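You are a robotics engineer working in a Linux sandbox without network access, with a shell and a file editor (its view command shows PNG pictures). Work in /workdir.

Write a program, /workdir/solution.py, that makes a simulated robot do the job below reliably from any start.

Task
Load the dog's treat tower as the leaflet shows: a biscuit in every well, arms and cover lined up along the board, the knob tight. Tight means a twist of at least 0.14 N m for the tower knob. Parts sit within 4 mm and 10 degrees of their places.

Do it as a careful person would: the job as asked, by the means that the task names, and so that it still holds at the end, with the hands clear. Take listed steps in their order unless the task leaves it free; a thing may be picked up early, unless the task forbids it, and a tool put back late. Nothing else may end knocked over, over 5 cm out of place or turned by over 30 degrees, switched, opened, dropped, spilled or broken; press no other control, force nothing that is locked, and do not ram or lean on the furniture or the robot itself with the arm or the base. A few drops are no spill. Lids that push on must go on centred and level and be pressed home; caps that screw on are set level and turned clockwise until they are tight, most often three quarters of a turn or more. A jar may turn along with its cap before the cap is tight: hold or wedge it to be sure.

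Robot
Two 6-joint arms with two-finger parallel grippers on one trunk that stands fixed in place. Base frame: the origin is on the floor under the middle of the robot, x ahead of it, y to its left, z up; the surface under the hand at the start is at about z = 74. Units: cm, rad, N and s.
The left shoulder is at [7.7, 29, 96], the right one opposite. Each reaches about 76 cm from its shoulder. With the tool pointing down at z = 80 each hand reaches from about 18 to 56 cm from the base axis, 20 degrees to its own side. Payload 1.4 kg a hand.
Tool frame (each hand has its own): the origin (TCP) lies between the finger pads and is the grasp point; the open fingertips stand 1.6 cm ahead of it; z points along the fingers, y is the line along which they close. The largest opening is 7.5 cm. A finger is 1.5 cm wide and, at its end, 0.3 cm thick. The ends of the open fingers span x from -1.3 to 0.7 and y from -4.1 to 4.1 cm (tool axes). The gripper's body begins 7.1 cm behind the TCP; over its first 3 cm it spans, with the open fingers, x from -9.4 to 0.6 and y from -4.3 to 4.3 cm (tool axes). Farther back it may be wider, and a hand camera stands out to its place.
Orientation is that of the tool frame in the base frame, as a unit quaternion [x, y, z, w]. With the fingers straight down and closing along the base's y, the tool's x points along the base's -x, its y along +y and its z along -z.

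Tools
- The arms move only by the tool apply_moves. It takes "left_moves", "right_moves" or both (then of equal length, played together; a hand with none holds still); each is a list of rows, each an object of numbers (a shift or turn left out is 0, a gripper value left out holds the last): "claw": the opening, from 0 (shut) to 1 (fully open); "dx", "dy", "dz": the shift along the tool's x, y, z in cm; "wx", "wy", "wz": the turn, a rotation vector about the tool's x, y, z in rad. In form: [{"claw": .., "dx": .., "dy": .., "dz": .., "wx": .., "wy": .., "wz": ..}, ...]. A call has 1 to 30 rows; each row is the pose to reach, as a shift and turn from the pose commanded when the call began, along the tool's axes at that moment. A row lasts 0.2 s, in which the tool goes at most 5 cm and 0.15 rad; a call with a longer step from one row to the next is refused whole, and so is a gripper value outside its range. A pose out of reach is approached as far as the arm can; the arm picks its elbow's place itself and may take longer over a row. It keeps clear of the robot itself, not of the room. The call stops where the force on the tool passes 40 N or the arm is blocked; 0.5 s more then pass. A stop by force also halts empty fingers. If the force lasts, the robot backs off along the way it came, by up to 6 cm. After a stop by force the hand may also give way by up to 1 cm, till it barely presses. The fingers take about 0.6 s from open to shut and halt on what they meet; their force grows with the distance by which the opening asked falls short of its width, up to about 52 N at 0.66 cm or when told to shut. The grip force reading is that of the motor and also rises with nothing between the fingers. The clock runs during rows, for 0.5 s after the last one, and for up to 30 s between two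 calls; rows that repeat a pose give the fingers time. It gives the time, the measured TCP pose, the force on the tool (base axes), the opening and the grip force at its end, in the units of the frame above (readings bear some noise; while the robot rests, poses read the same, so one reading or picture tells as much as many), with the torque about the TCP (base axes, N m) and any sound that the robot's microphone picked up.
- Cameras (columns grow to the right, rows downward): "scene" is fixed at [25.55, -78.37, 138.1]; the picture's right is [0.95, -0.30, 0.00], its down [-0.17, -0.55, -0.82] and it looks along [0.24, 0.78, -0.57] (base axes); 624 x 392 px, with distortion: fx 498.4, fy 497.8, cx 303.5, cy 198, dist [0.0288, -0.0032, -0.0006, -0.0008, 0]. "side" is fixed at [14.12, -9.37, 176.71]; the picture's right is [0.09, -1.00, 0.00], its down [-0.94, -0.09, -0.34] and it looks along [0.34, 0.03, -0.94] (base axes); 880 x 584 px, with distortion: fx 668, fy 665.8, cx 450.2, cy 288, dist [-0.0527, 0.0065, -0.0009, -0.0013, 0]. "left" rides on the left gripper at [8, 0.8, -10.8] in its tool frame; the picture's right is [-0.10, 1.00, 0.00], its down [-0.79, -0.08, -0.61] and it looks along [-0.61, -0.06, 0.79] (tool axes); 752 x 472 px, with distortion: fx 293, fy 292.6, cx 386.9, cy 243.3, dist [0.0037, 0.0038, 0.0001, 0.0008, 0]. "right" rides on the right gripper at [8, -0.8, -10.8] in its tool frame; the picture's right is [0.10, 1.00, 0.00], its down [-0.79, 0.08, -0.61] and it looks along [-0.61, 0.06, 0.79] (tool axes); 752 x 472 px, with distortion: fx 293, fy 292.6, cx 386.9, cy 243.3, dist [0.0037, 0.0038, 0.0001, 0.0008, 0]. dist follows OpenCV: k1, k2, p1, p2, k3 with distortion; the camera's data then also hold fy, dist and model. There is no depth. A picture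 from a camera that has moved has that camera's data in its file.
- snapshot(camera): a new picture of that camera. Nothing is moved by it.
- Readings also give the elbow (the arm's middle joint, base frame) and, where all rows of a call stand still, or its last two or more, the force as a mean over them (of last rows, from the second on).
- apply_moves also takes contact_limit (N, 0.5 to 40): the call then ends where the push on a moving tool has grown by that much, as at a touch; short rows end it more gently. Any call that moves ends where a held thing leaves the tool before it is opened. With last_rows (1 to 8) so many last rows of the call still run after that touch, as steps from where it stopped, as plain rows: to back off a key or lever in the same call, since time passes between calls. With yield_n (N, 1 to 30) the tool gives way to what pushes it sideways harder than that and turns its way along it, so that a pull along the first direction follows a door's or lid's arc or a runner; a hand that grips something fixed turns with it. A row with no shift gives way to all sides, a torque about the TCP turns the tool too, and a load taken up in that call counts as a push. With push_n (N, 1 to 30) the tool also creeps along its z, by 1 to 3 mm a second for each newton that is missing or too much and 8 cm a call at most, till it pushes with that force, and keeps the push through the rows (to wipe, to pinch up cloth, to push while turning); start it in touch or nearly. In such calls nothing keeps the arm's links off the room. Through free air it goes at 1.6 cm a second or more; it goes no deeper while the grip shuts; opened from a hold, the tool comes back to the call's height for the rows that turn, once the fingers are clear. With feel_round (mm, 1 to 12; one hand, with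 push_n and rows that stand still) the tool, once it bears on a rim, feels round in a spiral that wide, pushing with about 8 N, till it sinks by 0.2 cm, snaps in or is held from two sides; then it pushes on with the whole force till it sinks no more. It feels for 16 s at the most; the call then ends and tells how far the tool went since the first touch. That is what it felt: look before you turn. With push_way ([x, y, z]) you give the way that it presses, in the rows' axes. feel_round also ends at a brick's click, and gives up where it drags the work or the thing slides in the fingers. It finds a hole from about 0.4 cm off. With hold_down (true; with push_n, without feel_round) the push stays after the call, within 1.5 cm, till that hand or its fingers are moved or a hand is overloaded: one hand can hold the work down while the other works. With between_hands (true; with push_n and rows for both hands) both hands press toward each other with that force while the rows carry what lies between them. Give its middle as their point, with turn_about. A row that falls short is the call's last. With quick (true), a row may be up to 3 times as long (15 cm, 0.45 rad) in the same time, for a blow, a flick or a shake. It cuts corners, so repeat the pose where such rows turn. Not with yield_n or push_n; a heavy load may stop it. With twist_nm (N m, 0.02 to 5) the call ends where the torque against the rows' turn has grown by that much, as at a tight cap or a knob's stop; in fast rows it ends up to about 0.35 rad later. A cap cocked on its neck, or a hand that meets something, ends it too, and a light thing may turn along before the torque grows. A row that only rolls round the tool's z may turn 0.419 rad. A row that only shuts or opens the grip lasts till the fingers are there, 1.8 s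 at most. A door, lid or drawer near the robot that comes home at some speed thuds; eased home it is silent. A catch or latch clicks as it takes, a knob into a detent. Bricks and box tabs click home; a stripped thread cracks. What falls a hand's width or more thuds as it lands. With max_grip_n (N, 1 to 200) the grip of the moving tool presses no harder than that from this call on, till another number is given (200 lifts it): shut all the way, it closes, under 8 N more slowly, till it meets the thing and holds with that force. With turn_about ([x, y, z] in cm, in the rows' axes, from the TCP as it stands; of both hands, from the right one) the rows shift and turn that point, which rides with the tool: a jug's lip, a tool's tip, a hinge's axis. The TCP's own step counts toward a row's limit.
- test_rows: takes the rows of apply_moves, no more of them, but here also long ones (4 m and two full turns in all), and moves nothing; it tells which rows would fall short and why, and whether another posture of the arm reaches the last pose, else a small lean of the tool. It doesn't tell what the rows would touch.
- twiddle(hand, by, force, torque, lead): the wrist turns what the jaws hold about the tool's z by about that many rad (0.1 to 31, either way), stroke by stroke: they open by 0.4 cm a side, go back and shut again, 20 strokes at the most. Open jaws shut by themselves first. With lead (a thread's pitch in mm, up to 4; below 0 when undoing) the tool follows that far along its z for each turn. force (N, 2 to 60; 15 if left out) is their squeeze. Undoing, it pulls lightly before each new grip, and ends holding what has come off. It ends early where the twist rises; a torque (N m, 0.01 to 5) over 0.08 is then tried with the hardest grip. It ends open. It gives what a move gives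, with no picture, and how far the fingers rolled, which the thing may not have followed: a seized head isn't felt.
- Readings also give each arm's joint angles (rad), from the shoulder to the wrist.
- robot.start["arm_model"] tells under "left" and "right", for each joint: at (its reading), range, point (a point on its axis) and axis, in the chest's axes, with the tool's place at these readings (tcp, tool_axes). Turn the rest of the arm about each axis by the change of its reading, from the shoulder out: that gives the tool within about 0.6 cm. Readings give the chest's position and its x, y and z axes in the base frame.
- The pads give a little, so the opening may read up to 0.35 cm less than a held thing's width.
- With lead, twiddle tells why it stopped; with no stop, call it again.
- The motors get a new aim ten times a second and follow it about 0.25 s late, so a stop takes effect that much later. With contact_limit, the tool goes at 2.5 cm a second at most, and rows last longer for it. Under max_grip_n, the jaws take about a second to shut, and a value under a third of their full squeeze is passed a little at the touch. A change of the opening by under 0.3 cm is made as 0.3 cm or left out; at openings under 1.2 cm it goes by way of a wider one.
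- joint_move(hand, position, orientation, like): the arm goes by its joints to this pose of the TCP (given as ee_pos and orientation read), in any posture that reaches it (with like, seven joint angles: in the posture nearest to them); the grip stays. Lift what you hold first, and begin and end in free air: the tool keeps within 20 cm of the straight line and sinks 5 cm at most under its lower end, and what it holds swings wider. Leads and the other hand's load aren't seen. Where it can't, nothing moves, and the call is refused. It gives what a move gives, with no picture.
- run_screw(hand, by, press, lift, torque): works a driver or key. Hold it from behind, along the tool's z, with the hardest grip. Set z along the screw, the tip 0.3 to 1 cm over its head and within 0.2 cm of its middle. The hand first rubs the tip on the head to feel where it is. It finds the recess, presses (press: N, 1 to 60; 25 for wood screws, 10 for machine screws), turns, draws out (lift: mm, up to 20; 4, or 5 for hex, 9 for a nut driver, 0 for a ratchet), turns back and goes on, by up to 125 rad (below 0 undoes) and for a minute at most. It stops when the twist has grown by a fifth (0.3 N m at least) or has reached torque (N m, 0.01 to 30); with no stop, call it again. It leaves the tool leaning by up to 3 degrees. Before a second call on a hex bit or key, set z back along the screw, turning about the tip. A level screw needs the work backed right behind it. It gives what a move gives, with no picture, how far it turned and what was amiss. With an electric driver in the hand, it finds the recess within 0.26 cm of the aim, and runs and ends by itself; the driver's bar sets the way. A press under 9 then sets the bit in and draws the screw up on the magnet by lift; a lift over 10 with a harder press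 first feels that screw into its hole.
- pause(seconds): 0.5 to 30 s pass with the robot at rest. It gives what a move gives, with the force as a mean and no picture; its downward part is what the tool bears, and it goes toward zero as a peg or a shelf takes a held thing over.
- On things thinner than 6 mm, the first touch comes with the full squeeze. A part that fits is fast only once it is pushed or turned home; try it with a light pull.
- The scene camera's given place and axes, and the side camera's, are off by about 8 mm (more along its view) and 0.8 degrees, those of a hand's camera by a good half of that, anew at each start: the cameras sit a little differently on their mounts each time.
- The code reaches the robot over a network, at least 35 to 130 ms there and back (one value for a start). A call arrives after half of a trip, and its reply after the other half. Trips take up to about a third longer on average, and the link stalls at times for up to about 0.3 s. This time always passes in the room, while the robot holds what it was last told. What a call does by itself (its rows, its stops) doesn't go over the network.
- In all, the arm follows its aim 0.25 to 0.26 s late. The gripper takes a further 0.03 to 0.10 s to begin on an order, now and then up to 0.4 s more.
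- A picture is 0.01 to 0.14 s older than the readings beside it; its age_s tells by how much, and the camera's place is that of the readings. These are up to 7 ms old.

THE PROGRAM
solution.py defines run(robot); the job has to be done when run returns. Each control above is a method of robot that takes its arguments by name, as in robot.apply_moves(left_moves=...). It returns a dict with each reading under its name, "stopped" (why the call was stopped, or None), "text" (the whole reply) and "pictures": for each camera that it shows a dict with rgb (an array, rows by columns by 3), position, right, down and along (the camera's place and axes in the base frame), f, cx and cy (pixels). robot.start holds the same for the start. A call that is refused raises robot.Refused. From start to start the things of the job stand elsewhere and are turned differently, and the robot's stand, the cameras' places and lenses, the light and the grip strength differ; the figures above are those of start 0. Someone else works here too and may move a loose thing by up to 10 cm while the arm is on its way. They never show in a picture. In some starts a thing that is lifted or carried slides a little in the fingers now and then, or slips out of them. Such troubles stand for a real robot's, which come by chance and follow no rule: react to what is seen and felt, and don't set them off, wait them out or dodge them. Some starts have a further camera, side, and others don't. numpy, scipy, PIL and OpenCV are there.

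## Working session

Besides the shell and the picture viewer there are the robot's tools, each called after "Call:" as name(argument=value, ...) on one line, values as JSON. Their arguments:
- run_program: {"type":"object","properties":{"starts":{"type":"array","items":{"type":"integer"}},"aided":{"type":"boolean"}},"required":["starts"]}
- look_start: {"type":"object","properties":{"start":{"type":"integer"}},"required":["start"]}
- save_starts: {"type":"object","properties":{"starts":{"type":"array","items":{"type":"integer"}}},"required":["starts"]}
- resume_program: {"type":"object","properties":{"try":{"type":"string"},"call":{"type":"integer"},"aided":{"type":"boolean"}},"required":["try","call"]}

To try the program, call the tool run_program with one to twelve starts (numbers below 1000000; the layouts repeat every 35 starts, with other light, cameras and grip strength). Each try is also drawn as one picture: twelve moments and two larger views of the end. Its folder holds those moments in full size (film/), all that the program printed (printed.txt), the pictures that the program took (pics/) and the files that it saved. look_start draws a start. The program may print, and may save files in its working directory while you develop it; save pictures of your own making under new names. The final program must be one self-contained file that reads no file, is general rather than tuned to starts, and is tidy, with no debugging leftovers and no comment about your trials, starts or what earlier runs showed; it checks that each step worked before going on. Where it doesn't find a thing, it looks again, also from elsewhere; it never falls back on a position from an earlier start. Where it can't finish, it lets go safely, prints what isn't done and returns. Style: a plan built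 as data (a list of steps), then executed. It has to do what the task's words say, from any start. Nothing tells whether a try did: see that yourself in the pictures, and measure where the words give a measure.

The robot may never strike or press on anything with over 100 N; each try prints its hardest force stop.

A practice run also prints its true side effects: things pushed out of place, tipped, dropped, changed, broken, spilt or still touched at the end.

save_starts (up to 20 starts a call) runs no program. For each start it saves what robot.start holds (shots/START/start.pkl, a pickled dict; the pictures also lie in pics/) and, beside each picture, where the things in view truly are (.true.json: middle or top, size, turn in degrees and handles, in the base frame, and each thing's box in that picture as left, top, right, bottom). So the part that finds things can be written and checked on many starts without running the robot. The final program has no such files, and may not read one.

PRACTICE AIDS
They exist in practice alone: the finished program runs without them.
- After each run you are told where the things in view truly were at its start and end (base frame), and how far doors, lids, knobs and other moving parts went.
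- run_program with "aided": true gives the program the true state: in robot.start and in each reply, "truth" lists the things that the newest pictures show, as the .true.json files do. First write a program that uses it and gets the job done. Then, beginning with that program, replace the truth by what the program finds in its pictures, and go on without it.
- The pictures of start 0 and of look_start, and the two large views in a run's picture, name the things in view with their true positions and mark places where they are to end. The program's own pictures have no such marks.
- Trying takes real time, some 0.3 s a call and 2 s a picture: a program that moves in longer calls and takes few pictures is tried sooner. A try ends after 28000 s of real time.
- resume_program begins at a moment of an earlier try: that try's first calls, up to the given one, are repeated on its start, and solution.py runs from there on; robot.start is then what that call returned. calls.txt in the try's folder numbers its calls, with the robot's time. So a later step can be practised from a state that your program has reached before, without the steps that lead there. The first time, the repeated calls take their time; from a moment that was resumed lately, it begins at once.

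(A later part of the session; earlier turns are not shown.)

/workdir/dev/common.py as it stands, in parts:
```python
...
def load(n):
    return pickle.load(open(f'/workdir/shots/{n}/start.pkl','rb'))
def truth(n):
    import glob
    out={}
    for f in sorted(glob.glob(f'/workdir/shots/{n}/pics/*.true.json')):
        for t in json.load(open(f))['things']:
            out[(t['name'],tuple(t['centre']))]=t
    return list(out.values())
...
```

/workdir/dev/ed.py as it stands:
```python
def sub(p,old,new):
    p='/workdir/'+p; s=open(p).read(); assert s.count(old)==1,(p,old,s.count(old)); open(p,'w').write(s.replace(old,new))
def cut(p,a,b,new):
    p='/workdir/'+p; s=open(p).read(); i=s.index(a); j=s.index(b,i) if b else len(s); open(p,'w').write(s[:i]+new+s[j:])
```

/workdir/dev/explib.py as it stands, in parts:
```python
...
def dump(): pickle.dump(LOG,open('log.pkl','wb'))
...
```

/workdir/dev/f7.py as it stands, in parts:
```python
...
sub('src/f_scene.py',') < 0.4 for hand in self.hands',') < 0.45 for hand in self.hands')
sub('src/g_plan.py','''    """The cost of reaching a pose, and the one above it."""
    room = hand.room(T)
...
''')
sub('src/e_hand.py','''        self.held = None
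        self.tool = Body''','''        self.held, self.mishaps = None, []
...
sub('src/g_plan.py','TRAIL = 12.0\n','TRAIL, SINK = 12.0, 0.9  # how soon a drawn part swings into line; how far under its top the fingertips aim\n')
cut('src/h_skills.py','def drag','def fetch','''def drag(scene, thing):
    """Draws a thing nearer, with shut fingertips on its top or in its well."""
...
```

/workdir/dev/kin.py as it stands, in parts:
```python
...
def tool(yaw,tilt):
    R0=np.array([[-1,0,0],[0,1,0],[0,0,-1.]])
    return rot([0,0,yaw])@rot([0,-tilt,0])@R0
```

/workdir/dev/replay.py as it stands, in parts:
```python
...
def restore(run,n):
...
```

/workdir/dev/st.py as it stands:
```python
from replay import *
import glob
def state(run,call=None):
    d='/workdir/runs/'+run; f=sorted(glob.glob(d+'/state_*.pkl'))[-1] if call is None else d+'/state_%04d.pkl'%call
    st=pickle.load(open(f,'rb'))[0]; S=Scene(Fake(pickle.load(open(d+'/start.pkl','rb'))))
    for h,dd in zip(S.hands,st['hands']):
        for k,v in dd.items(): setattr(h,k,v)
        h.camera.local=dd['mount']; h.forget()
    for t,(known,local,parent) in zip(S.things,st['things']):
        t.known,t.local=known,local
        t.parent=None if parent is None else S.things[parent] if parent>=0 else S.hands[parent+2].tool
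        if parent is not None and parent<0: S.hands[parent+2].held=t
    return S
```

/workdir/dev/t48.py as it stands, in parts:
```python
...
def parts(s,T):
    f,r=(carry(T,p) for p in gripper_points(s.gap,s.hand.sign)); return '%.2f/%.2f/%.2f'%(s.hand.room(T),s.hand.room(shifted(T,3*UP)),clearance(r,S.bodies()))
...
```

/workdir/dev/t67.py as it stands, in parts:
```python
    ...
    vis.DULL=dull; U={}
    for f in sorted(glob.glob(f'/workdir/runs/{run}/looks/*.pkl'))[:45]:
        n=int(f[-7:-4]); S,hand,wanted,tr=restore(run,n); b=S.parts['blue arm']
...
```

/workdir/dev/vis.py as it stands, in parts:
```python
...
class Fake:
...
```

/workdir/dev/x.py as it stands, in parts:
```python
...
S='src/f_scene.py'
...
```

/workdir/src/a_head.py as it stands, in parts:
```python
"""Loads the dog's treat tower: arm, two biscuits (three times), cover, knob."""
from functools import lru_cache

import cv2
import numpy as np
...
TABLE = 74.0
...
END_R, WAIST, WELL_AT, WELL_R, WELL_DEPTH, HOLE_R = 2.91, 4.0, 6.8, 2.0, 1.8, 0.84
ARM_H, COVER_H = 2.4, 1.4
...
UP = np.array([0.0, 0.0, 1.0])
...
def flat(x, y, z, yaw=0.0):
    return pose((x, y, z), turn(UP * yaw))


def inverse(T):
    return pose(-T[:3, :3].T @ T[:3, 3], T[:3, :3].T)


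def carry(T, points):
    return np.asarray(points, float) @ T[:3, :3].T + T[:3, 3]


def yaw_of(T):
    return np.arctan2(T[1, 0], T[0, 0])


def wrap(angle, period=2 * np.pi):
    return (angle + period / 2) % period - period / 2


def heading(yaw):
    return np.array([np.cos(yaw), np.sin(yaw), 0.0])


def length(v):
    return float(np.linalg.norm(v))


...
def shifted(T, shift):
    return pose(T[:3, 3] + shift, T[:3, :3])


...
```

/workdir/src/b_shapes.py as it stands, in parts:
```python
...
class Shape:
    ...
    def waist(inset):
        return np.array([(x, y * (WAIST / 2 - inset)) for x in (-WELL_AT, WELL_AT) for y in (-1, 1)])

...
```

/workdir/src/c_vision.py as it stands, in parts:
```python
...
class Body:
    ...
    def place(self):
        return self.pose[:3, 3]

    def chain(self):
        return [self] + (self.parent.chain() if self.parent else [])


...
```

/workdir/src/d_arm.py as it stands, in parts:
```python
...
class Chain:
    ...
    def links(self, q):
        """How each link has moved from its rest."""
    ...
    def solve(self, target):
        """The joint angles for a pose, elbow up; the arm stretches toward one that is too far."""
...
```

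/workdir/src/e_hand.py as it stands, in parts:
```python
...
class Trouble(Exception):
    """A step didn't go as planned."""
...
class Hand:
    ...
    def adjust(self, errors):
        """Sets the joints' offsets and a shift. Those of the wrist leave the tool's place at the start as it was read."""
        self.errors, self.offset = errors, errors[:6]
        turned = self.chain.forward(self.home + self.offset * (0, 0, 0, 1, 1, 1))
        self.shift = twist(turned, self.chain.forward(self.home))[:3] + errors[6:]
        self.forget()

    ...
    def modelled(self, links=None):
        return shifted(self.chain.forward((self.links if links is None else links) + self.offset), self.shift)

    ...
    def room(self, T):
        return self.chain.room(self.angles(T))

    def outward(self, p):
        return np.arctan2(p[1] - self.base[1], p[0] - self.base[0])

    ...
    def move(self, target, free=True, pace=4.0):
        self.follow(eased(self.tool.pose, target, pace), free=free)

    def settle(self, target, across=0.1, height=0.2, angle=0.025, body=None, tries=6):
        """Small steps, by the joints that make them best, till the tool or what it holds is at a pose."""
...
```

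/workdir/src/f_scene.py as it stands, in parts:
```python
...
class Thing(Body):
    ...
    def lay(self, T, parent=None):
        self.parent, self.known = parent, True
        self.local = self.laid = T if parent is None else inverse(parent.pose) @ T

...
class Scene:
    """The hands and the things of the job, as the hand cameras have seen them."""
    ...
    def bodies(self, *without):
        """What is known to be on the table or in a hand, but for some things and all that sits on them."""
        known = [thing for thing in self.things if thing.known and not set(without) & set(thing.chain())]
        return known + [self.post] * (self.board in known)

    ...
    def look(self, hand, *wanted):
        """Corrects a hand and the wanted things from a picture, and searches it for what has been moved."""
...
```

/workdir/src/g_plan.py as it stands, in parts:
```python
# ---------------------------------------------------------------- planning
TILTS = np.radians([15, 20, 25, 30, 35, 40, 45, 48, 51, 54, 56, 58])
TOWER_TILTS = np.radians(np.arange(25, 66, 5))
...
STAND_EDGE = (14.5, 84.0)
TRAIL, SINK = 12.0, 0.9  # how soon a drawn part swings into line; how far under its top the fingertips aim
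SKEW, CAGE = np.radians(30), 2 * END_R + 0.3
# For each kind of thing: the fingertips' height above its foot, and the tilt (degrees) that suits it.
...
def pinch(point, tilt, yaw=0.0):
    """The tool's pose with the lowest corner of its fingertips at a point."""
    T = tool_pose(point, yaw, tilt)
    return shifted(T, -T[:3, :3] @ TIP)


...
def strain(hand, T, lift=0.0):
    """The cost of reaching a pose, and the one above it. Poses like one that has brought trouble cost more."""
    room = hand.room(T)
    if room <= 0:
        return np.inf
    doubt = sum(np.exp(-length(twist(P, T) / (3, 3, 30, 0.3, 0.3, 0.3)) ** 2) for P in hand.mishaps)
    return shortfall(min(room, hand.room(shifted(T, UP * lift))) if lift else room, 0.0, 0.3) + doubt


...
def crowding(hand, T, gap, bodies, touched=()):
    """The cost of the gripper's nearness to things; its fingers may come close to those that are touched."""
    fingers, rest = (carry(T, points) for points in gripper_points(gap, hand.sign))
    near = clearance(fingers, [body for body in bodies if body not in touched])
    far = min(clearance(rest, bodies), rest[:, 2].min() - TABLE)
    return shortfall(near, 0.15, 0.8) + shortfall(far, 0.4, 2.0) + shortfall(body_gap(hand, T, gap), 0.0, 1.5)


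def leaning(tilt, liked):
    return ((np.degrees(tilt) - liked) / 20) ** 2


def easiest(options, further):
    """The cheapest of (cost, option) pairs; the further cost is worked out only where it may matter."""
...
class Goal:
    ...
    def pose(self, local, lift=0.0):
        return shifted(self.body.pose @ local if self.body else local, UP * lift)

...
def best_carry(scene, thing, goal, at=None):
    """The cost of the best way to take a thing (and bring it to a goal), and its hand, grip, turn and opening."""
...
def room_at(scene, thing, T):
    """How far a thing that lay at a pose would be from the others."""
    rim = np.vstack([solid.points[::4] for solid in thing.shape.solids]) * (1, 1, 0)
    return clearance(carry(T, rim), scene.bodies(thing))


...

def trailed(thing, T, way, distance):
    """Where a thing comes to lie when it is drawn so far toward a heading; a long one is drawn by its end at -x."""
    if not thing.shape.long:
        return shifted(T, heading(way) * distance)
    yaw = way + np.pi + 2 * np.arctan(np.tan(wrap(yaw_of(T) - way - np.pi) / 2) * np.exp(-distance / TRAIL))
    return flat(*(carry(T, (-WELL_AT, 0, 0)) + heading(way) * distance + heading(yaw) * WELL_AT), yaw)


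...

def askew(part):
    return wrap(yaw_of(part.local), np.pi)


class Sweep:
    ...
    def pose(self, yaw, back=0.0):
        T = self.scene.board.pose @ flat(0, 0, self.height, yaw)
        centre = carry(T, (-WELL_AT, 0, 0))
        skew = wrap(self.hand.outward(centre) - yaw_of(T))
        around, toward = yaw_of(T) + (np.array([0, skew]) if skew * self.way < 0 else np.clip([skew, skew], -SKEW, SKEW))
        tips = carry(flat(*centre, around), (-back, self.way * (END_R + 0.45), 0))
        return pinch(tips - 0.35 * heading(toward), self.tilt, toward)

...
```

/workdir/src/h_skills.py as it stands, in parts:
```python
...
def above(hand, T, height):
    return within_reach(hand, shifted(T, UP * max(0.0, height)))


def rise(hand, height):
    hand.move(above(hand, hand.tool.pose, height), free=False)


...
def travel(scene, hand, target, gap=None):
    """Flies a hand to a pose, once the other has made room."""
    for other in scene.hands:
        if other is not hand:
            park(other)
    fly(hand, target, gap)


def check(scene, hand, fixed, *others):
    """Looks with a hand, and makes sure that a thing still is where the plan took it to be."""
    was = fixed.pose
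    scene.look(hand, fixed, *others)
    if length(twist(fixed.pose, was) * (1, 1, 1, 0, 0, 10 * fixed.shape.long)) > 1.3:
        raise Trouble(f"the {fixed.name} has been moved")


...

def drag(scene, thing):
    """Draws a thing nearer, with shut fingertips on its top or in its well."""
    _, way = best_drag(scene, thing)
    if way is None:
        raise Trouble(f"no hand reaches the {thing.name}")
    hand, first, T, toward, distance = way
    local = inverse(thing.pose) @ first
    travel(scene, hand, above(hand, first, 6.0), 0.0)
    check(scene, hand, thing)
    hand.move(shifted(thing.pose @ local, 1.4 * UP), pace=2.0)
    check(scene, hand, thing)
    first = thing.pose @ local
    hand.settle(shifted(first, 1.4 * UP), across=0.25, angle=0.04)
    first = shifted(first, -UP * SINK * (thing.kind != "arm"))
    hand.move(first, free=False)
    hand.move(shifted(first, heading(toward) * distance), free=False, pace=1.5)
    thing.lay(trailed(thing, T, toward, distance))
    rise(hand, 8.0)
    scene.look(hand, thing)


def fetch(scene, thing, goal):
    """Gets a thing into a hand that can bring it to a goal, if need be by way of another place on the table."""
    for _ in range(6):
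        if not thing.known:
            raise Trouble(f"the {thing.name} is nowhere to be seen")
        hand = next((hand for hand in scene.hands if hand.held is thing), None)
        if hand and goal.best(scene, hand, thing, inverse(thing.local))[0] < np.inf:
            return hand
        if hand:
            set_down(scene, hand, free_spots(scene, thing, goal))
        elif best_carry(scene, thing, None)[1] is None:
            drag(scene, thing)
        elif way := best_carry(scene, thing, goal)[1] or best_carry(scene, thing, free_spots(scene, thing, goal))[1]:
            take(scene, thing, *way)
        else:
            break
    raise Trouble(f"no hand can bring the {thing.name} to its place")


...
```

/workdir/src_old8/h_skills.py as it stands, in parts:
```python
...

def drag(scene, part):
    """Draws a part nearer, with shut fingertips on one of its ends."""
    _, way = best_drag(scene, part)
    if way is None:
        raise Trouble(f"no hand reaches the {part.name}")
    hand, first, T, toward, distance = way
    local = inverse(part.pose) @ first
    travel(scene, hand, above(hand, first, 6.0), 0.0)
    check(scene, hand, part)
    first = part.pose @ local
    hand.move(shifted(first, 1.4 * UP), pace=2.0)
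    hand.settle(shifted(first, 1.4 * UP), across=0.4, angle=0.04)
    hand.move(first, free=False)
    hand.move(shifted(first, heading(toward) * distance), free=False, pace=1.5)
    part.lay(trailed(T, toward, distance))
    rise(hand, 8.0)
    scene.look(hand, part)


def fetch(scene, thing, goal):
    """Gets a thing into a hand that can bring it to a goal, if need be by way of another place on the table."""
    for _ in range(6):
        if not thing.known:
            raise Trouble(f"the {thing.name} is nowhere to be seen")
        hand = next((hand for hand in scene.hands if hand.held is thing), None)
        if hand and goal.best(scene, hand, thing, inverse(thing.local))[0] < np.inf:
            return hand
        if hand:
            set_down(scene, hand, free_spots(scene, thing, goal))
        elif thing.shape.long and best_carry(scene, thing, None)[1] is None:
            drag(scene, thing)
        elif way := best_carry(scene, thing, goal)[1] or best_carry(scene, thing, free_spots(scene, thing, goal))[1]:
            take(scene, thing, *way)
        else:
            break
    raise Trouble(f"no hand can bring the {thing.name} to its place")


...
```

```bash
cd /workdir/dev; cat > t70.py <<'EOF'
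# residual of the arm's model near full stretch
from st import *
rows=[]
for run in sys.argv[1:]:
    d='/workdir/runs/'+run
    S0=state(run,int(sorted(glob.glob(d+'/state_*.pkl'))[0][-8:-4]))
    for f in sorted(glob.glob(d+'/looks/*.pkl'))[:110]:
        n=int(f[-7:-4]); S,h,wanted,tr=restore(run,n)
        if h.links[2]>1.1 or len(wanted)==0 or wanted[0].parent is not None or not S.board.known: continue
        w=wanted[0]; P=S0.things[S.things.index(w)].place
        if length(P-w.place)>0.8: continue
        h.squeeze=2
        try: S.look(h,*wanted)
        except Trouble: continue
        if length(P-w.place)>1.5 or w.support<0.5: continue
        e=P-(w.place-h.tool.place)-h.modelled()[:3,3]; out=heading(h.outward(h.tool.place))
        rows.append((run,h.side[0],n,h.links[2],h.shift@out,h.shift[2],e@out,e[2],np.degrees(h.offset[3])))
pickle.dump(rows,open('far_%s.pkl'%sys.argv[1],'wb'))
EOF
(python t70.py 058_start{13,28,10,9,3,7,14,29,30,32} &  python t70.py 050_start{11,16,17,18,20,22,25} 042_start{0,12,15,19,23,4,5}; wait); python - <<'EOF'
import pickle,glob,numpy as np
R=sum((pickle.load(open(f,'rb')) for f in glob.glob('/workdir/dev/far_*.pkl')),[])
for lo,hi in ((0,.6),(.6,.8),(.8,.95)):
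  print(lo,hi); G={}
  for r in R:
    if lo<=r[3]<hi: G.setdefault(r[:2],[]).append(r[3:])
  for k,v in sorted(G.items(),key=lambda kv:np.mean(kv[1],0)[1]): print('  ',*k,len(v),'q2 %.2f shift %.1f %.1f  res %.2f %.2f  pitch %.1f'%tuple(np.mean(v,0)))
EOF
```

```text
0 0.6
   042_start12 l 1 q2 0.55 shift -0.4 0.0  res -0.08 -0.61  pitch 0.0
   058_start7 l 2 q2 0.46 shift -0.0 -0.1  res -0.21 -0.06  pitch 0.5
   042_start19 l 2 q2 0.52 shift 0.8 -0.1  res -0.30 -0.40  pitch 2.3
   042_start5 l 2 q2 0.52 shift 1.0 -0.1  res -0.81 -0.77  pitch 2.5
   050_start25 l 3 q2 0.48 shift 2.6 -0.4  res -2.35 -0.94  pitch 6.1
0.6 0.8
   050_start16 r 1 q2 0.77 shift -1.3 0.2  res 0.07 -0.22  pitch -3.1
   050_start18 r 3 q2 0.72 shift -0.7 0.2  res -0.10 -0.21  pitch -1.7
   058_start14 l 4 q2 0.69 shift -0.6 -0.0  res -0.21 -0.40  pitch -2.3
   042_start12 r 3 q2 0.76 shift -0.5 0.1  res -0.12 -0.53  pitch -0.3
   050_start11 r 10 q2 0.74 shift -0.5 0.1  res -0.08 -0.40  pitch -1.4
   042_start12 l 4 q2 0.76 shift -0.4 0.0  res -0.14 -0.52  pitch 0.0
   058_start7 r 1 q2 0.74 shift -0.3 -0.0  res -0.18 -0.41  pitch 0.3
   050_start20 l 4 q2 0.71 shift -0.3 0.1  res -0.14 -0.39  pitch -0.8
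   050_start17 l 1 q2 0.80 shift -0.3 0.1  res 0.07 -0.25  pitch -0.4
   058_start7 l 4 q2 0.72 shift 0.1 -0.1  res -0.12 -0.37  pitch 0.5
   042_start4 r 2 q2 0.76 shift 0.2 -0.0  res -0.24 -0.45  pitch 0.4
   050_start17 r 5 q2 0.74 shift 0.3 -0.0  res -0.22 -0.45  pitch 0.3
   050_start18 l 2 q2 0.63 shift 0.5 -0.1  res -0.30 -0.23  pitch 2.1
   058_start30 r 3 q2 0.74 shift 0.6 -0.2  res -0.16 -0.39  pitch 2.0
   042_start19 l 1 q2 0.80 shift 0.9 -0.1  res -0.12 -0.17  pitch 2.3
   058_start32 l 1 q2 0.79 shift 0.9 -0.4  res -0.20 -0.69  pitch 3.4
   042_start0 r 5 q2 0.76 shift 1.3 -0.2  res -0.83 -0.50  pitch 2.9
   058_start3 r 1 q2 0.74 shift 1.6 -0.3  res -0.43 -0.48  pitch 2.9
   042_start15 r 4 q2 0.73 shift 1.7 -0.3  res -1.15 -0.67  pitch 3.6
   050_start25 l 5 q2 0.76 shift 2.6 -0.4  res -1.81 -0.70  pitch 6.1
0.8 0.95
   058_start13 l 9 q2 0.89 shift -2.5 0.1  res 0.35 -0.57  pitch -6.3
   058_start9 r 4 q2 0.92 shift -1.7 0.0  res -0.13 -0.24  pitch -3.5
   058_start29 l 17 q2 0.88 shift -1.5 -0.0  res -0.26 -0.28  pitch -4.5
   050_start25 r 15 q2 0.88 shift -1.5 0.2  res -0.22 -0.22  pitch -3.6
   050_start16 r 24 q2 0.92 shift -1.3 0.2  res 0.02 -0.13  pitch -3.1
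   058_start3 l 5 q2 0.90 shift -1.3 0.1  res -0.37 -0.49  pitch -3.8
   058_start28 l 20 q2 0.90 shift -1.0 0.0  res -0.18 -0.24  pitch -3.4
   042_start5 r 6 q2 0.89 shift -0.8 0.1  res -0.68 -1.02  pitch -2.0
   050_start18 r 19 q2 0.88 shift -0.7 0.2  res -0.07 -0.08  pitch -1.7
   058_start14 l 12 q2 0.86 shift -0.7 -0.0  res -0.22 -0.29  pitch -2.3
   050_start22 l 8 q2 0.93 shift -0.6 0.1  res -0.02 -0.19  pitch -1.8
   042_start19 r 5 q2 0.90 shift -0.6 0.1  res -0.06 -0.21  pitch -1.3
   050_start11 r 8 q2 0.87 shift -0.5 0.1  res -0.06 -0.28  pitch -1.4
   042_start12 r 7 q2 0.90 shift -0.5 0.1  res -0.09 -0.35  pitch -0.3
   058_start32 r 5 q2 0.92 shift -0.4 0.0  res -0.27 -0.25  pitch -1.3
   058_start7 r 11 q2 0.87 shift -0.3 -0.0  res -0.12 -0.40  pitch 0.3
   042_start12 l 6 q2 0.87 shift -0.3 0.0  res -0.08 -0.36  pitch 0.0
   050_start20 l 14 q2 0.88 shift -0.3 0.1  res -0.15 -0.36  pitch -0.8
   050_start17 l 13 q2 0.89 shift -0.3 0.1  res -0.03 -0.18  pitch -0.4
   042_start23 r 3 q2 0.92 shift -0.3 0.1  res -0.11 -0.32  pitch -0.4
   050_start11 l 15 q2 0.89 shift -0.2 0.1  res -0.01 -0.25  pitch -0.4
   042_start15 l 6 q2 0.88 shift -0.0 -0.0  res -0.18 -0.13  pitch -0.1
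   050_start22 r 10 q2 0.91 shift 0.1 0.0  res -0.07 -0.37  pitch -0.7
   058_start7 l 25 q2 0.88 shift 0.1 -0.1  res -0.11 -0.25  pitch 0.5
   042_start4 r 11 q2 0.88 shift 0.2 -0.0  res -0.18 -0.38  pitch 0.4
   050_start17 r 6 q2 0.88 shift 0.3 -0.0  res -0.27 -0.39  pitch 0.3
   058_start29 r 3 q2 0.90 shift 0.3 -0.2  res -0.11 -0.24  pitch 1.5
   058_start30 l 11 q2 0.92 shift 0.3 -0.1  res -0.10 -0.29  pitch 0.8
   058_start14 r 6 q2 0.92 shift 0.5 -0.2  res -0.03 -0.19  pitch 1.1
   058_start30 r 12 q2 0.88 shift 0.6 -0.2  res -0.17 -0.38  pitch 2.0
   058_start10 l 7 q2 0.90 shift 0.7 -0.2  res -0.13 -0.34  pitch 1.6
   058_start28 r 11 q2 0.90 shift 0.8 -0.2  res -0.13 -0.45  pitch 1.8
   042_start0 l 11 q2 0.91 shift 0.9 -0.1  res -0.47 -0.12  pitch 2.0
   042_start19 l 7 q2 0.90 shift 0.9 -0.1  res -0.25 -0.24  pitch 2.3
   058_start10 r 2 q2 0.93 shift 1.0 -0.2  res -0.38 -0.46  pitch 2.6
   058_start13 r 7 q2 0.89 shift 1.0 -0.2  res -0.01 -0.29  pitch 1.3
   042_start4 l 9 q2 0.92 shift 1.0 -0.2  res -0.12 -0.39  pitch 2.2
   050_start18 l 18 q2 0.90 shift 1.0 -0.1  res -0.22 -0.34  pitch 2.1
   042_start5 l 4 q2 0.90 shift 1.0 -0.1  res -0.32 -0.30  pitch 2.5
   058_start32 l 9 q2 0.86 shift 1.1 -0.4  res -0.23 -0.53  pitch 3.4
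   042_start0 r 22 q2 0.91 shift 1.3 -0.2  res -0.59 -0.31  pitch 2.9
   058_start9 l 7 q2 0.90 shift 1.5 -0.4  res -0.26 -0.31  pitch 3.6
   058_start3 r 10 q2 0.89 shift 1.5 -0.3  res -0.31 -0.44  pitch 2.9
   042_start15 r 10 q2 0.90 shift 1.7 -0.3  res -0.88 -0.59  pitch 3.6
   050_start20 r 8 q2 0.86 shift 2.0 -0.5  res -0.87 -0.39  pitch 5.2
   050_start25 l 8 q2 0.90 shift 2.6 -0.4  res -1.39 -0.62  pitch 6.1
```

```bash
cd /workdir/dev && cat > f8.py <<'EOF'
from ed import *
sub('src/e_hand.py','''    def outward(self, p):
''','''    def reach(self, T):
        """The room to expect at a pose. At full stretch the shift adds no reach, and takes only half as much away."""
        out = heading(self.outward(T[:3, 3]))
        gain = self.shift @ out
        return self.chain.room(self.chain.solve(shifted(T, out * max(gain, gain / 2) - self.shift)) - self.offset)

    def outward(self, p):
''')
sub('src/g_plan.py','room = hand.room(T)','room = hand.reach(T)')
sub('src/g_plan.py','hand.room(shifted(T, UP * lift))','hand.reach(shifted(T, UP * lift))')
sub('src/g_plan.py','54, 56, 58])','54, 55.5])')
sub('src/g_plan.py','rest[:, 2].min() - TABLE)','rest[:, 2].min() - TABLE + 0.35)')
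EOF
python f8.py; cat > t71.py <<'EOF'
# which things of the 35 layouts can't be taken as they lie, at several wrist errors
from st import *
KEY={'board': 'treat tower b', 'blue arm': 'blue', 'yellow arm': 'yellow', 'green arm': 'green', 'cover': 'white', 'knob': 'tower', 'biscuit': 'dog'}
def layout(n):
    S=Scene(Fake(load(n))); T=truth(n)
    for t in S.things:
        x=next((x for x in T if x['name'].startswith(KEY[t.name])),None)
        if x: T.remove(x); t.lay(flat(*x['centre'][:2],74,np.radians(x['yaw'])))
    return S
if __name__=='__main__':
  for n in map(int,sys.argv[1:]):
    S=layout(n); out=[]
    for t in S.things[1:]:
        if not t.known: continue
        r=[]
        for pitch in (-6,0,6):
            for h in S.hands: h.adjust(np.radians([0,0,0,pitch,0,0,0,0,0]))
            r.append(best_carry(S,t,None)[0])
        if max(r)>7: out.append('%s (%.0f %.0f) %.0f %s'%(t.name,*t.place[:2],np.degrees(wrap(yaw_of(t.pose),np.pi)),np.round(r,0)))
    c=S.parts['cover']; print(n,'cover %.0f %.0f %.0f'%(*c.place[:2],np.degrees(wrap(yaw_of(c.pose),np.pi))),'|',*out,flush=True)
EOF
time (python t71.py $(seq 0 17) > o1.txt & python t71.py $(seq 18 34) > o2.txt; wait); cat o1.txt o2.txt
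```

```text
0 cover 61 21 1 |
1 cover 56 26 -4 |
2 cover 57 8 -15 |
3 cover 60 18 2 |
4 cover 54 23 6 |
5 cover 54 15 4 |
6 cover 38 29 -90 | green arm (66 -27) 76 [inf inf inf]
7 cover 61 22 -11 |
8 cover 56 20 7 |
9 cover 55 17 -7 |
10 cover 59 23 0 |
11 cover 60 23 -6 |
12 cover 58 18 2 |
13 cover 57 22 8 |
14 cover 59 37 -31 |
15 cover 61 40 -51 |
16 cover 59 12 0 |
17 cover 50 34 -67 |
18 cover 62 18 -8 |
19 cover 62 29 87 | cover (62 29) 87 [inf inf inf]
20 cover 51 15 0 |
21 cover 57 14 -1 |
22 cover 58 27 -2 |
23 cover 61 7 -26 | green arm (73 -52) -29 [inf  5.  5.]
24 cover 60 27 -3 |
25 cover 55 15 -7 |
26 cover 58 20 -4 |
27 cover 58 14 13 | green arm (72 -45) 77 [inf inf inf]
28 cover 58 21 -1 |
29 cover 54 12 3 |
30 cover 58 20 6 |
31 cover 50 41 75 | yellow arm (73 38) -50 [inf inf inf]
32 cover 58 5 2 |
33 cover 57 13 0 |
34 cover 56 27 0 |
real	1m34.475s
user	2m59.417s
sys	0m0.597s
```

```bash
cd /workdir/dev && cat > f9.py <<'EOF'
from ed import *
cut('src/g_plan.py','def trailed','def askew','''class Pull:
    """Shut fingertips at a point of a long part, which draw its end at -x so far toward a heading."""

    def __init__(self, hand, lying, hook, first, way, distance):
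        self.hand, self.lying, self.hook, self.first, self.way, self.distance = hand, lying, hook, first, way, distance
        self.shift = heading(way) * distance

    def outcome(self, share=1.0):
        """Where the part comes to lie, as it swings into line behind the fingers."""
        across = np.tan(wrap(yaw_of(self.lying) - self.way - np.pi) / 2) * np.exp(-share * self.distance / TRAIL)
        x, y, _ = carry(self.lying, self.hook) + share * self.shift
        return flat(x, y, TABLE, self.way + np.pi + 2 * np.arctan(across)) @ pose(-np.r_[self.hook[:2], 0])


def best_pull(scene, part):
    """The best way, if there is any, to draw a part to where it can be taken."""
    options, others = [], scene.bodies(part)
    for hand, end, hook in product(scene.hands, (0, np.pi), HOOKS[part.kind]):
        lying = part.pose @ flat(0, 0, 0, end)
        tips = carry(lying, hook)
        poses = [(leaning(tilt, 35), pinch(tips, tilt, hand.outward(tips))) for tilt in TILTS]
        cost, first = easiest(poses, lambda T: strain(hand, T, 3.0) + crowding(hand, T, 0.0, others))
        ways = hand.outward(tips) + np.pi + np.linspace(-0.8, 0.8, 5)
        if hook[1]:
            ways = [way for way in ways if 0.7 < wrap(way - yaw_of(lying) - np.pi) * np.sign(hook[1]) < 1.9]
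        options += [(cost + 0.2 * distance, Pull(hand, lying, hook, first, way, distance))
                    for way in ways for distance in (5, 8, 11, 14)]

    def further(pull):
        if min(room_at(scene, part, pull.outcome(share)) for share in np.linspace(0.3, 1, 5)) < 0.8:
            return np.inf
        last = shifted(pull.first, pull.shift)
        return (strain(pull.hand, last, 3.0) + crowding(pull.hand, last, 0.0, others)
                + best_carry(scene, part, None, pull.outcome())[0])

    return easiest(options, further)[1]


''')
sub('src/g_plan.py','TRAIL, SINK = 12.0, 0.9  # how soon a drawn part swings into line; how far under its top the fingertips aim\n','''TRAIL = 12.0  # the way over which a drawn part swings into line
# Where shut fingertips hook a part: an arm in its well, the cover beside its waist.
HOOKS = {"arm": [(-WELL_AT, 0, ARM_H - 0.9)], "cover": [(-3.4, 3.5, 0.5), (-3.4, -3.5, 0.5)]}
''')
sub('src/a_head.py','from functools import lru_cache\n','from functools import lru_cache\nfrom itertools import product\n')
cut('src/h_skills.py','def drag','def fetch','''def drag(scene, part):
    """Hooks a part with shut fingertips, and draws it nearer."""
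    pull = best_pull(scene, part)
    if pull is None:
        raise Trouble(f"no hand reaches the {part.name}")
    hand, local = pull.hand, inverse(part.pose) @ pull.first
    travel(scene, hand, above(hand, pull.first, 6.0), 0.0)
    check(scene, hand, part)
    hand.move(shifted(part.pose @ local, 1.6 * UP), pace=2.0)
    check(scene, hand, part)
    first = part.pose @ local
    hand.settle(shifted(first, 1.6 * UP), across=0.4, angle=0.04)
    hand.move(first, free=False)
    hand.move(shifted(first, pull.shift), free=False, pace=1.5)
    part.lay(pull.outcome())
    rise(hand, 8.0)
    scene.look(hand, part)


''')
sub('src/h_skills.py','elif best_carry(scene, thing, None)','elif thing.shape.long and best_carry(scene, thing, None)')
EOF
python f9.py; cat > t72.py <<'EOF'
from t71 import *
for n,name in ((19,'cover'),(6,'green arm'),(27,'green arm'),(31,'yellow arm')):
    S=layout(n); p=S.parts[name]
    for t in S.things[1:S.things.index(p)]: t.known=False
    for pitch in (-6,0,6):
        for h in S.hands: h.adjust(np.radians([0,0,0,pitch,0,0,0,0,0]))
        t=time.time(); w=best_pull(S,p)
        print(n,pitch,w and (w.hand.side,w.hook,w.first[:3,3],round(np.degrees(np.arccos(-w.first[2,2]))),w.shift,w.outcome()[:2,3],round(np.degrees(yaw_of(w.outcome())))),'%.1fs'%(time.time()-t))
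EOF
python t72.py
```

```text
19 -6 ('left', (-3.4, 3.5, 0.5), array([65.83, 32.1 , 76.21]), 35, array([-5.  , -0.18,  0.  ]), array([59.09, 27.53]), -69) 0.1s
19 0 ('left', (-3.4, 3.5, 0.5), array([65.83, 32.1 , 76.21]), 35, array([-5.  , -0.18,  0.  ]), array([59.09, 27.53]), -69) 0.1s
19 6 ('left', (-3.4, 3.5, 0.5), array([65.83, 32.1 , 76.21]), 35, array([-5.  , -0.18,  0.  ]), array([59.09, 27.53]), -69) 0.1s
6 -6 ('right', (-6.8, 0, 1.5), array([ 64.41, -33.58,  77.21]), 35, array([-7.98,  0.49,  0.  ]), array([ 61.76, -28.49]), 43) 0.2s
6 0 ('right', (-6.8, 0, 1.5), array([ 64.41, -33.58,  77.21]), 35, array([-4.99,  0.31,  0.  ]), array([ 63.76, -27.79]), 54) 0.1s
6 6 ('right', (-6.8, 0, 1.5), array([ 64.41, -33.58,  77.21]), 35, array([-4.99,  0.31,  0.  ]), array([ 63.76, -27.79]), 54) 0.1s
27 -6 ('right', (-6.8, 0, 1.5), array([ 69.73, -50.95,  77.01]), 54, array([-13.3 ,   4.37,   0.  ]), array([ 63.68, -44.59]), 19) 0.4s
27 0 ('right', (-6.8, 0, 1.5), array([ 69.81, -50.98,  77.05]), 51, array([-13.3 ,   4.37,   0.  ]), array([ 63.68, -44.59]), 19) 0.5s
27 6 ('right', (-6.8, 0, 1.5), array([ 69.81, -50.98,  77.05]), 51, array([-13.3 ,   4.37,   0.  ]), array([ 63.68, -44.59]), 19) 0.5s
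31 -6 ('left', (-6.8, 0, 1.5), array([67.61, 43.27, 77.13]), 45, array([-10.75,  -2.32,   0.  ]), array([64.05, 39.34]), -15) 0.3s
31 0 ('left', (-6.8, 0, 1.5), array([67.75, 43.31, 77.18]), 40, array([-7.82, -1.69,  0.  ]), array([66.7 , 39.15]), -22) 0.2s
31 6 ('left', (-6.8, 0, 1.5), array([67.75, 43.31, 77.18]), 40, array([-7.82, -1.69,  0.  ]), array([66.7 , 39.15]), -22) 0.2s
```

```bash
cd /workdir && cat build.sh && ./build.sh dev/wrap.py && wc -l src/*.py solution.py && cat dev/wrap.py
```

```text
#!/bin/bash
# build.sh [extra dev files]: joins the sources into solution.py
cd /workdir; python3 - "$@" <<'PY'
import glob,sys
parts=[open(f).read().strip('\n') for f in sorted(glob.glob('src/[a-z]_*.py'))+sys.argv[1:]]
open('solution.py','w').write('\n\n\n'.join(parts)+'\n')
PY
python3 -m py_compile solution.py && wc -l solution.py
2008 solution.py
    84 src/a_head.py
   154 src/b_shapes.py
   288 src/c_vision.py
    77 src/d_arm.py
   255 src/e_hand.py
   289 src/f_scene.py
   248 src/g_plan.py
   446 src/h_skills.py
    47 src/z_main.py
  2008 solution.py
  3896 total


# ================= development logging
import pickle as _pk, time as _tm, os as _os
np.set_printoptions(precision=2, suppress=True, linewidth=170)
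_F = open('log.txt', 'w'); _ST = dict(n=0, calls=0, t=0, truth=None, pic=None); _os.makedirs('looks', exist_ok=True)
def say(*a): print('%4d %5.0f' % (_ST['calls'], _ST['t']), *a, file=_F, flush=True)
class _Robot:
    def __init__(s, r): s.r, s.start, s.Refused = r, r.start, r.Refused
    def __getattr__(s, name):
        def call(**k):
            _ST['calls'] += 1
            o = getattr(s.r, name)(**k); _ST['t'] = o.get('time', _ST['t']); _ST['last'] = _ST.get('last', {}) | o
            if name == 'snapshot': _ST['truth'] = o.get('truth'); _ST['pic'] = o['pictures'][k['camera']]
            if _ST.get('verbose') and name != 'snapshot':
                h = 'left' if 'left_moves' in k else 'right'; say('   ', name[:5], len(k.get(h + '_moves', [])), 'gap', o[h + '_finger_gap'], 'grip', o[h + '_grip_force'], 'z', o[h + '_ee_pos'][2], 'F', o[h + '_wrist_force'])
            if o.get('stopped'): say('STOP', o['stopped'])
            if 'out of reach' in o.get('text', ''): i = o['text'].index('out of reach'); say('SHORT', name, len(k.get('left_moves') or k.get('right_moves') or []), o['text'][max(0, i - 200):i + 200].replace('\n', ' '))
            for key in o:
                if 'sound' in key or 'heard' in key: say('SOUND', key, o[key])
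            return o
        return call
_KEY = {'board': 'treat', 'blue arm': 'blue', 'yellow arm': 'yellow', 'green arm': 'green', 'cover': 'white', 'knob': 'tower', 'biscuit': 'dog'}
def _true(t):
    c = [x for x in _ST['truth'] or [] if x['name'].startswith(_KEY[t.name])]
    return min(c, key=lambda x: length(np.array(x['centre']) - carry(t.pose, (0, 0, t.shape.height / 2)))) if c else None
def _tp(x): return flat(*x['centre'][:2], x['foot_top_z'][0], np.radians(x['yaw']))
def _state(S):
    return dict(laid=[t.laid for t in S.things], things=[(t.known, t.local, None if t.parent is None else S.things.index(t.parent) if t.parent in S.things else [h.tool for h in S.hands].index(t.parent) - 2) for t in S.things],
                hands=[{k: getattr(h, k) for k in ('errors', 'offset', 'shift', 'fix', 'links', 'motors', 'gap', 'home', 'aim', 'lead', 'adrift')} | dict(mount=h.camera.local) for h in S.hands])
_look = Scene.look
def look(S, hand, *wanted):
    st = _state(S); before = hand.tool.pose; t0 = _tm.process_time(); held = hand.held; was = held and held.local
    try: _look(S, hand, *wanted)
    finally:
        _ST['n'] += 1; p = dict(_ST['pic']); p['rgb'] = cv2.imencode('.jpg', p['rgb'], [1, 97])[1]
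        _pk.dump((st, hand.side, [S.things.index(w) for w in wanted], p, _ST['truth']), open('looks/%03d.pkl' % _ST['n'], 'wb'))
        out = []; b = _true(S.board)
        for w in dict.fromkeys(wanted):
            x = _true(w); s = '%s %.2f/%d' % (w.name[:5], w.support, w.seen)
            if x and b and w.parent is not None:
                B = _tp(b); B = B @ flat(0, 0, 0, np.pi * (abs(wrap(yaw_of(B) - yaw_of(S.board.pose))) > 1.5))
                e = inverse(S.board.pose) @ w.pose; c = carry(inverse(B), x['centre']); ec = carry(e, (0, 0, w.shape.height / 2))
                if w.shape.long and not w.held: s += ' yaw %.1f/%.0f' % (np.degrees(wrap(yaw_of(e), np.pi)), np.degrees(wrap(np.radians(x['yaw']) - yaw_of(B), np.pi)))
                else: s += ' est%s true%s yaw %.1f/%.0f tilt %.1f/%s' % (ec, c, np.degrees(wrap(yaw_of(e), np.pi)), np.degrees(wrap(np.radians(x['yaw']) - yaw_of(B), np.pi)), np.degrees(np.arccos(min(1, e[2, 2]))), x['tilt'])
            out.append(s)
        if held and held.held and length(twist(was, held.local) * [1, 1, 1, 5, 5, 5]) > 0.4: out.append('SLID %s' % ((inverse(was) @ held.local)[:3, 3].round(2),) + ' %.1f' % np.degrees(length(twist(was, held.local)[3:])))
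        say(' look', _ST['n'], hand.side[0], 'd%s' % (twist(before, hand.tool.pose) * [1, 1, 1, 57, 57, 57]).round(1), *out, '%.1fs' % (_tm.process_time() - t0))
Scene.look = look
_calibrate = Scene.calibrate
def calibrate(S, shots):
    _pk.dump([(s.hand.side, s.links, s.gap, dict(s.picture, rgb=cv2.imencode('.jpg', s.picture['rgb'], [1, 97])[1])) for s in shots], open('survey_%04d.pkl' % _ST['calls'], 'wb'))
    return _calibrate(S, shots)
Scene.calibrate = calibrate
_locate = Scene.locate
def locate(S, things, views, **k):
    many = len(views) > 1 and len(things) < 11; st = _state(S)
    if many: _pk.dump((st, [(s.hand.side, s.links, s.gap, dict(s.picture, rgb=cv2.imencode('.jpg', s.picture['rgb'], [1, 97])[1])) for s in views]), open('tour_%04d.pkl' % _ST['calls'], 'wb'))
    _locate(S, things, views, **k)
    for t, (known, local, _) in zip(S.things, st['things']):
        if t in things and len(things) < 11 and (many or not t.known or length(t.place - local[:3, 3]) > 1): say(' locate', t.name, len(views), 'from', local[:3, 3], 'to', t.known and t.place, t.parent and t.parent.name, '%.2f' % t.support)
Scene.locate = locate
def _restore(S, st):
    for h, d in zip(S.hands, st['hands']):
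        for k, v in d.items(): setattr(h, k, v)
        h.camera.local = d['mount']; h.tool.local = twisted(h.modelled(), h.fix); h.held = None
    for t, (known, local, parent) in zip(S.things, st['things']):
        t.known, t.local = known, local
        t.parent = None if parent is None else S.things[parent] if parent >= 0 else S.hands[parent + 2].tool
        if parent is not None and parent < 0: S.hands[parent + 2].held = t
    for t, l in zip(S.things, st.get('laid') or [t.local for t in S.things]): t.laid = l
_attempt = attempt
def attempt(scene, title, step, *d):
    say('STEP', step.__name__, *d); _ST['S'] = scene
    r = _attempt(scene, title, step, *d)
    if step is survey: say(' offsets', *[np.r_[np.degrees(h.offset), h.errors[6:]].round(1) for h in scene.hands], 'known', sum(t.known for t in scene.things))
    _pk.dump((_state(scene), _ST['calls']), open('state_%04d.pkl' % _ST['calls'], 'wb'))
    return r
_take = take
def take(scene, thing, hand, grip, *a):
    say(' take', thing.name, hand.side, 'tilt %.0f' % np.degrees(np.arccos(-grip[2, 2])), thing.place)
    try: _take(scene, thing, hand, grip, *a)
    finally: say('  gap', hand.gap, _ST['last'].get(hand.side + '_grip_force'))
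_slide = slide_down
def slide_down(scene, hand, goal, local):
    c = _ST['calls']; _slide(scene, hand, goal, local); say(' slid in', _ST['calls'] - c, 'calls', twist(hand.held.pose, goal.pose(local)) * [1, 1, 1, 57, 57, 57], _ST['last'][hand.side + '_wrist_force'])
_sits = sits
def sits(scene, hand, goal, local, depth):
    r = _sits(scene, hand, goal, local, depth); say('  SITS' if r else '  SITS NOT', hand.held.name, depth, (inverse(goal.pose(local)) @ hand.held.pose)[:3, 3], _ST['last'][hand.side + '_wrist_force']); return r
_come = come_down
def come_down(scene, w, layers):
    if w: say(' sweep', 'push' if w.way else 'gather %d' % len(layers), w.hand.side, np.degrees([w.start, w.end, w.tilt]).round())
    return _come(scene, w, layers)
_drag = drag
def drag(scene, part): say(' drag', part.name); _drag(scene, part)
_setd = set_down
def set_down(*a): say(' set_down'); _setd(*a)
_turn = turn_knob
def turn_knob(scene, stroke):
    M = []; h = stroke.hand
    def follow(*a, **k): Hand.follow(h, *a, **k); M.append(h.torque[2])
    h.follow = follow
    try: return _turn(scene, stroke)
    finally:
        del h.follow
        if M: say(' stroke', h.side[0], np.degrees([stroke.tilt, stroke.arc]).round(), 'left %.2f' % (stroke.knob.local[2, 3] - scene.top()), 'M %.2f %.2f' % (min(M), np.median(M)), M[-10:] if max(M) > 0.2 else max(M))
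_init = Trouble.__init__
def _tinit(s, *a): say('TROUBLE', *a); _init(s, *a)
Trouble.__init__ = _tinit
_run = run
def run(robot):
    _ST['quiet'] = 1
    _pk.dump({k: v if k != 'pictures' else {c: dict(p, rgb=p['rgb'][::8, ::8].copy()) for c, p in v.items()} for k, v in robot.start.items() if k not in ('truth', 'text')}, open('start.pkl', 'wb'))
    _run(_Robot(robot)); say('END cpu %.0f' % _tm.process_time())
```

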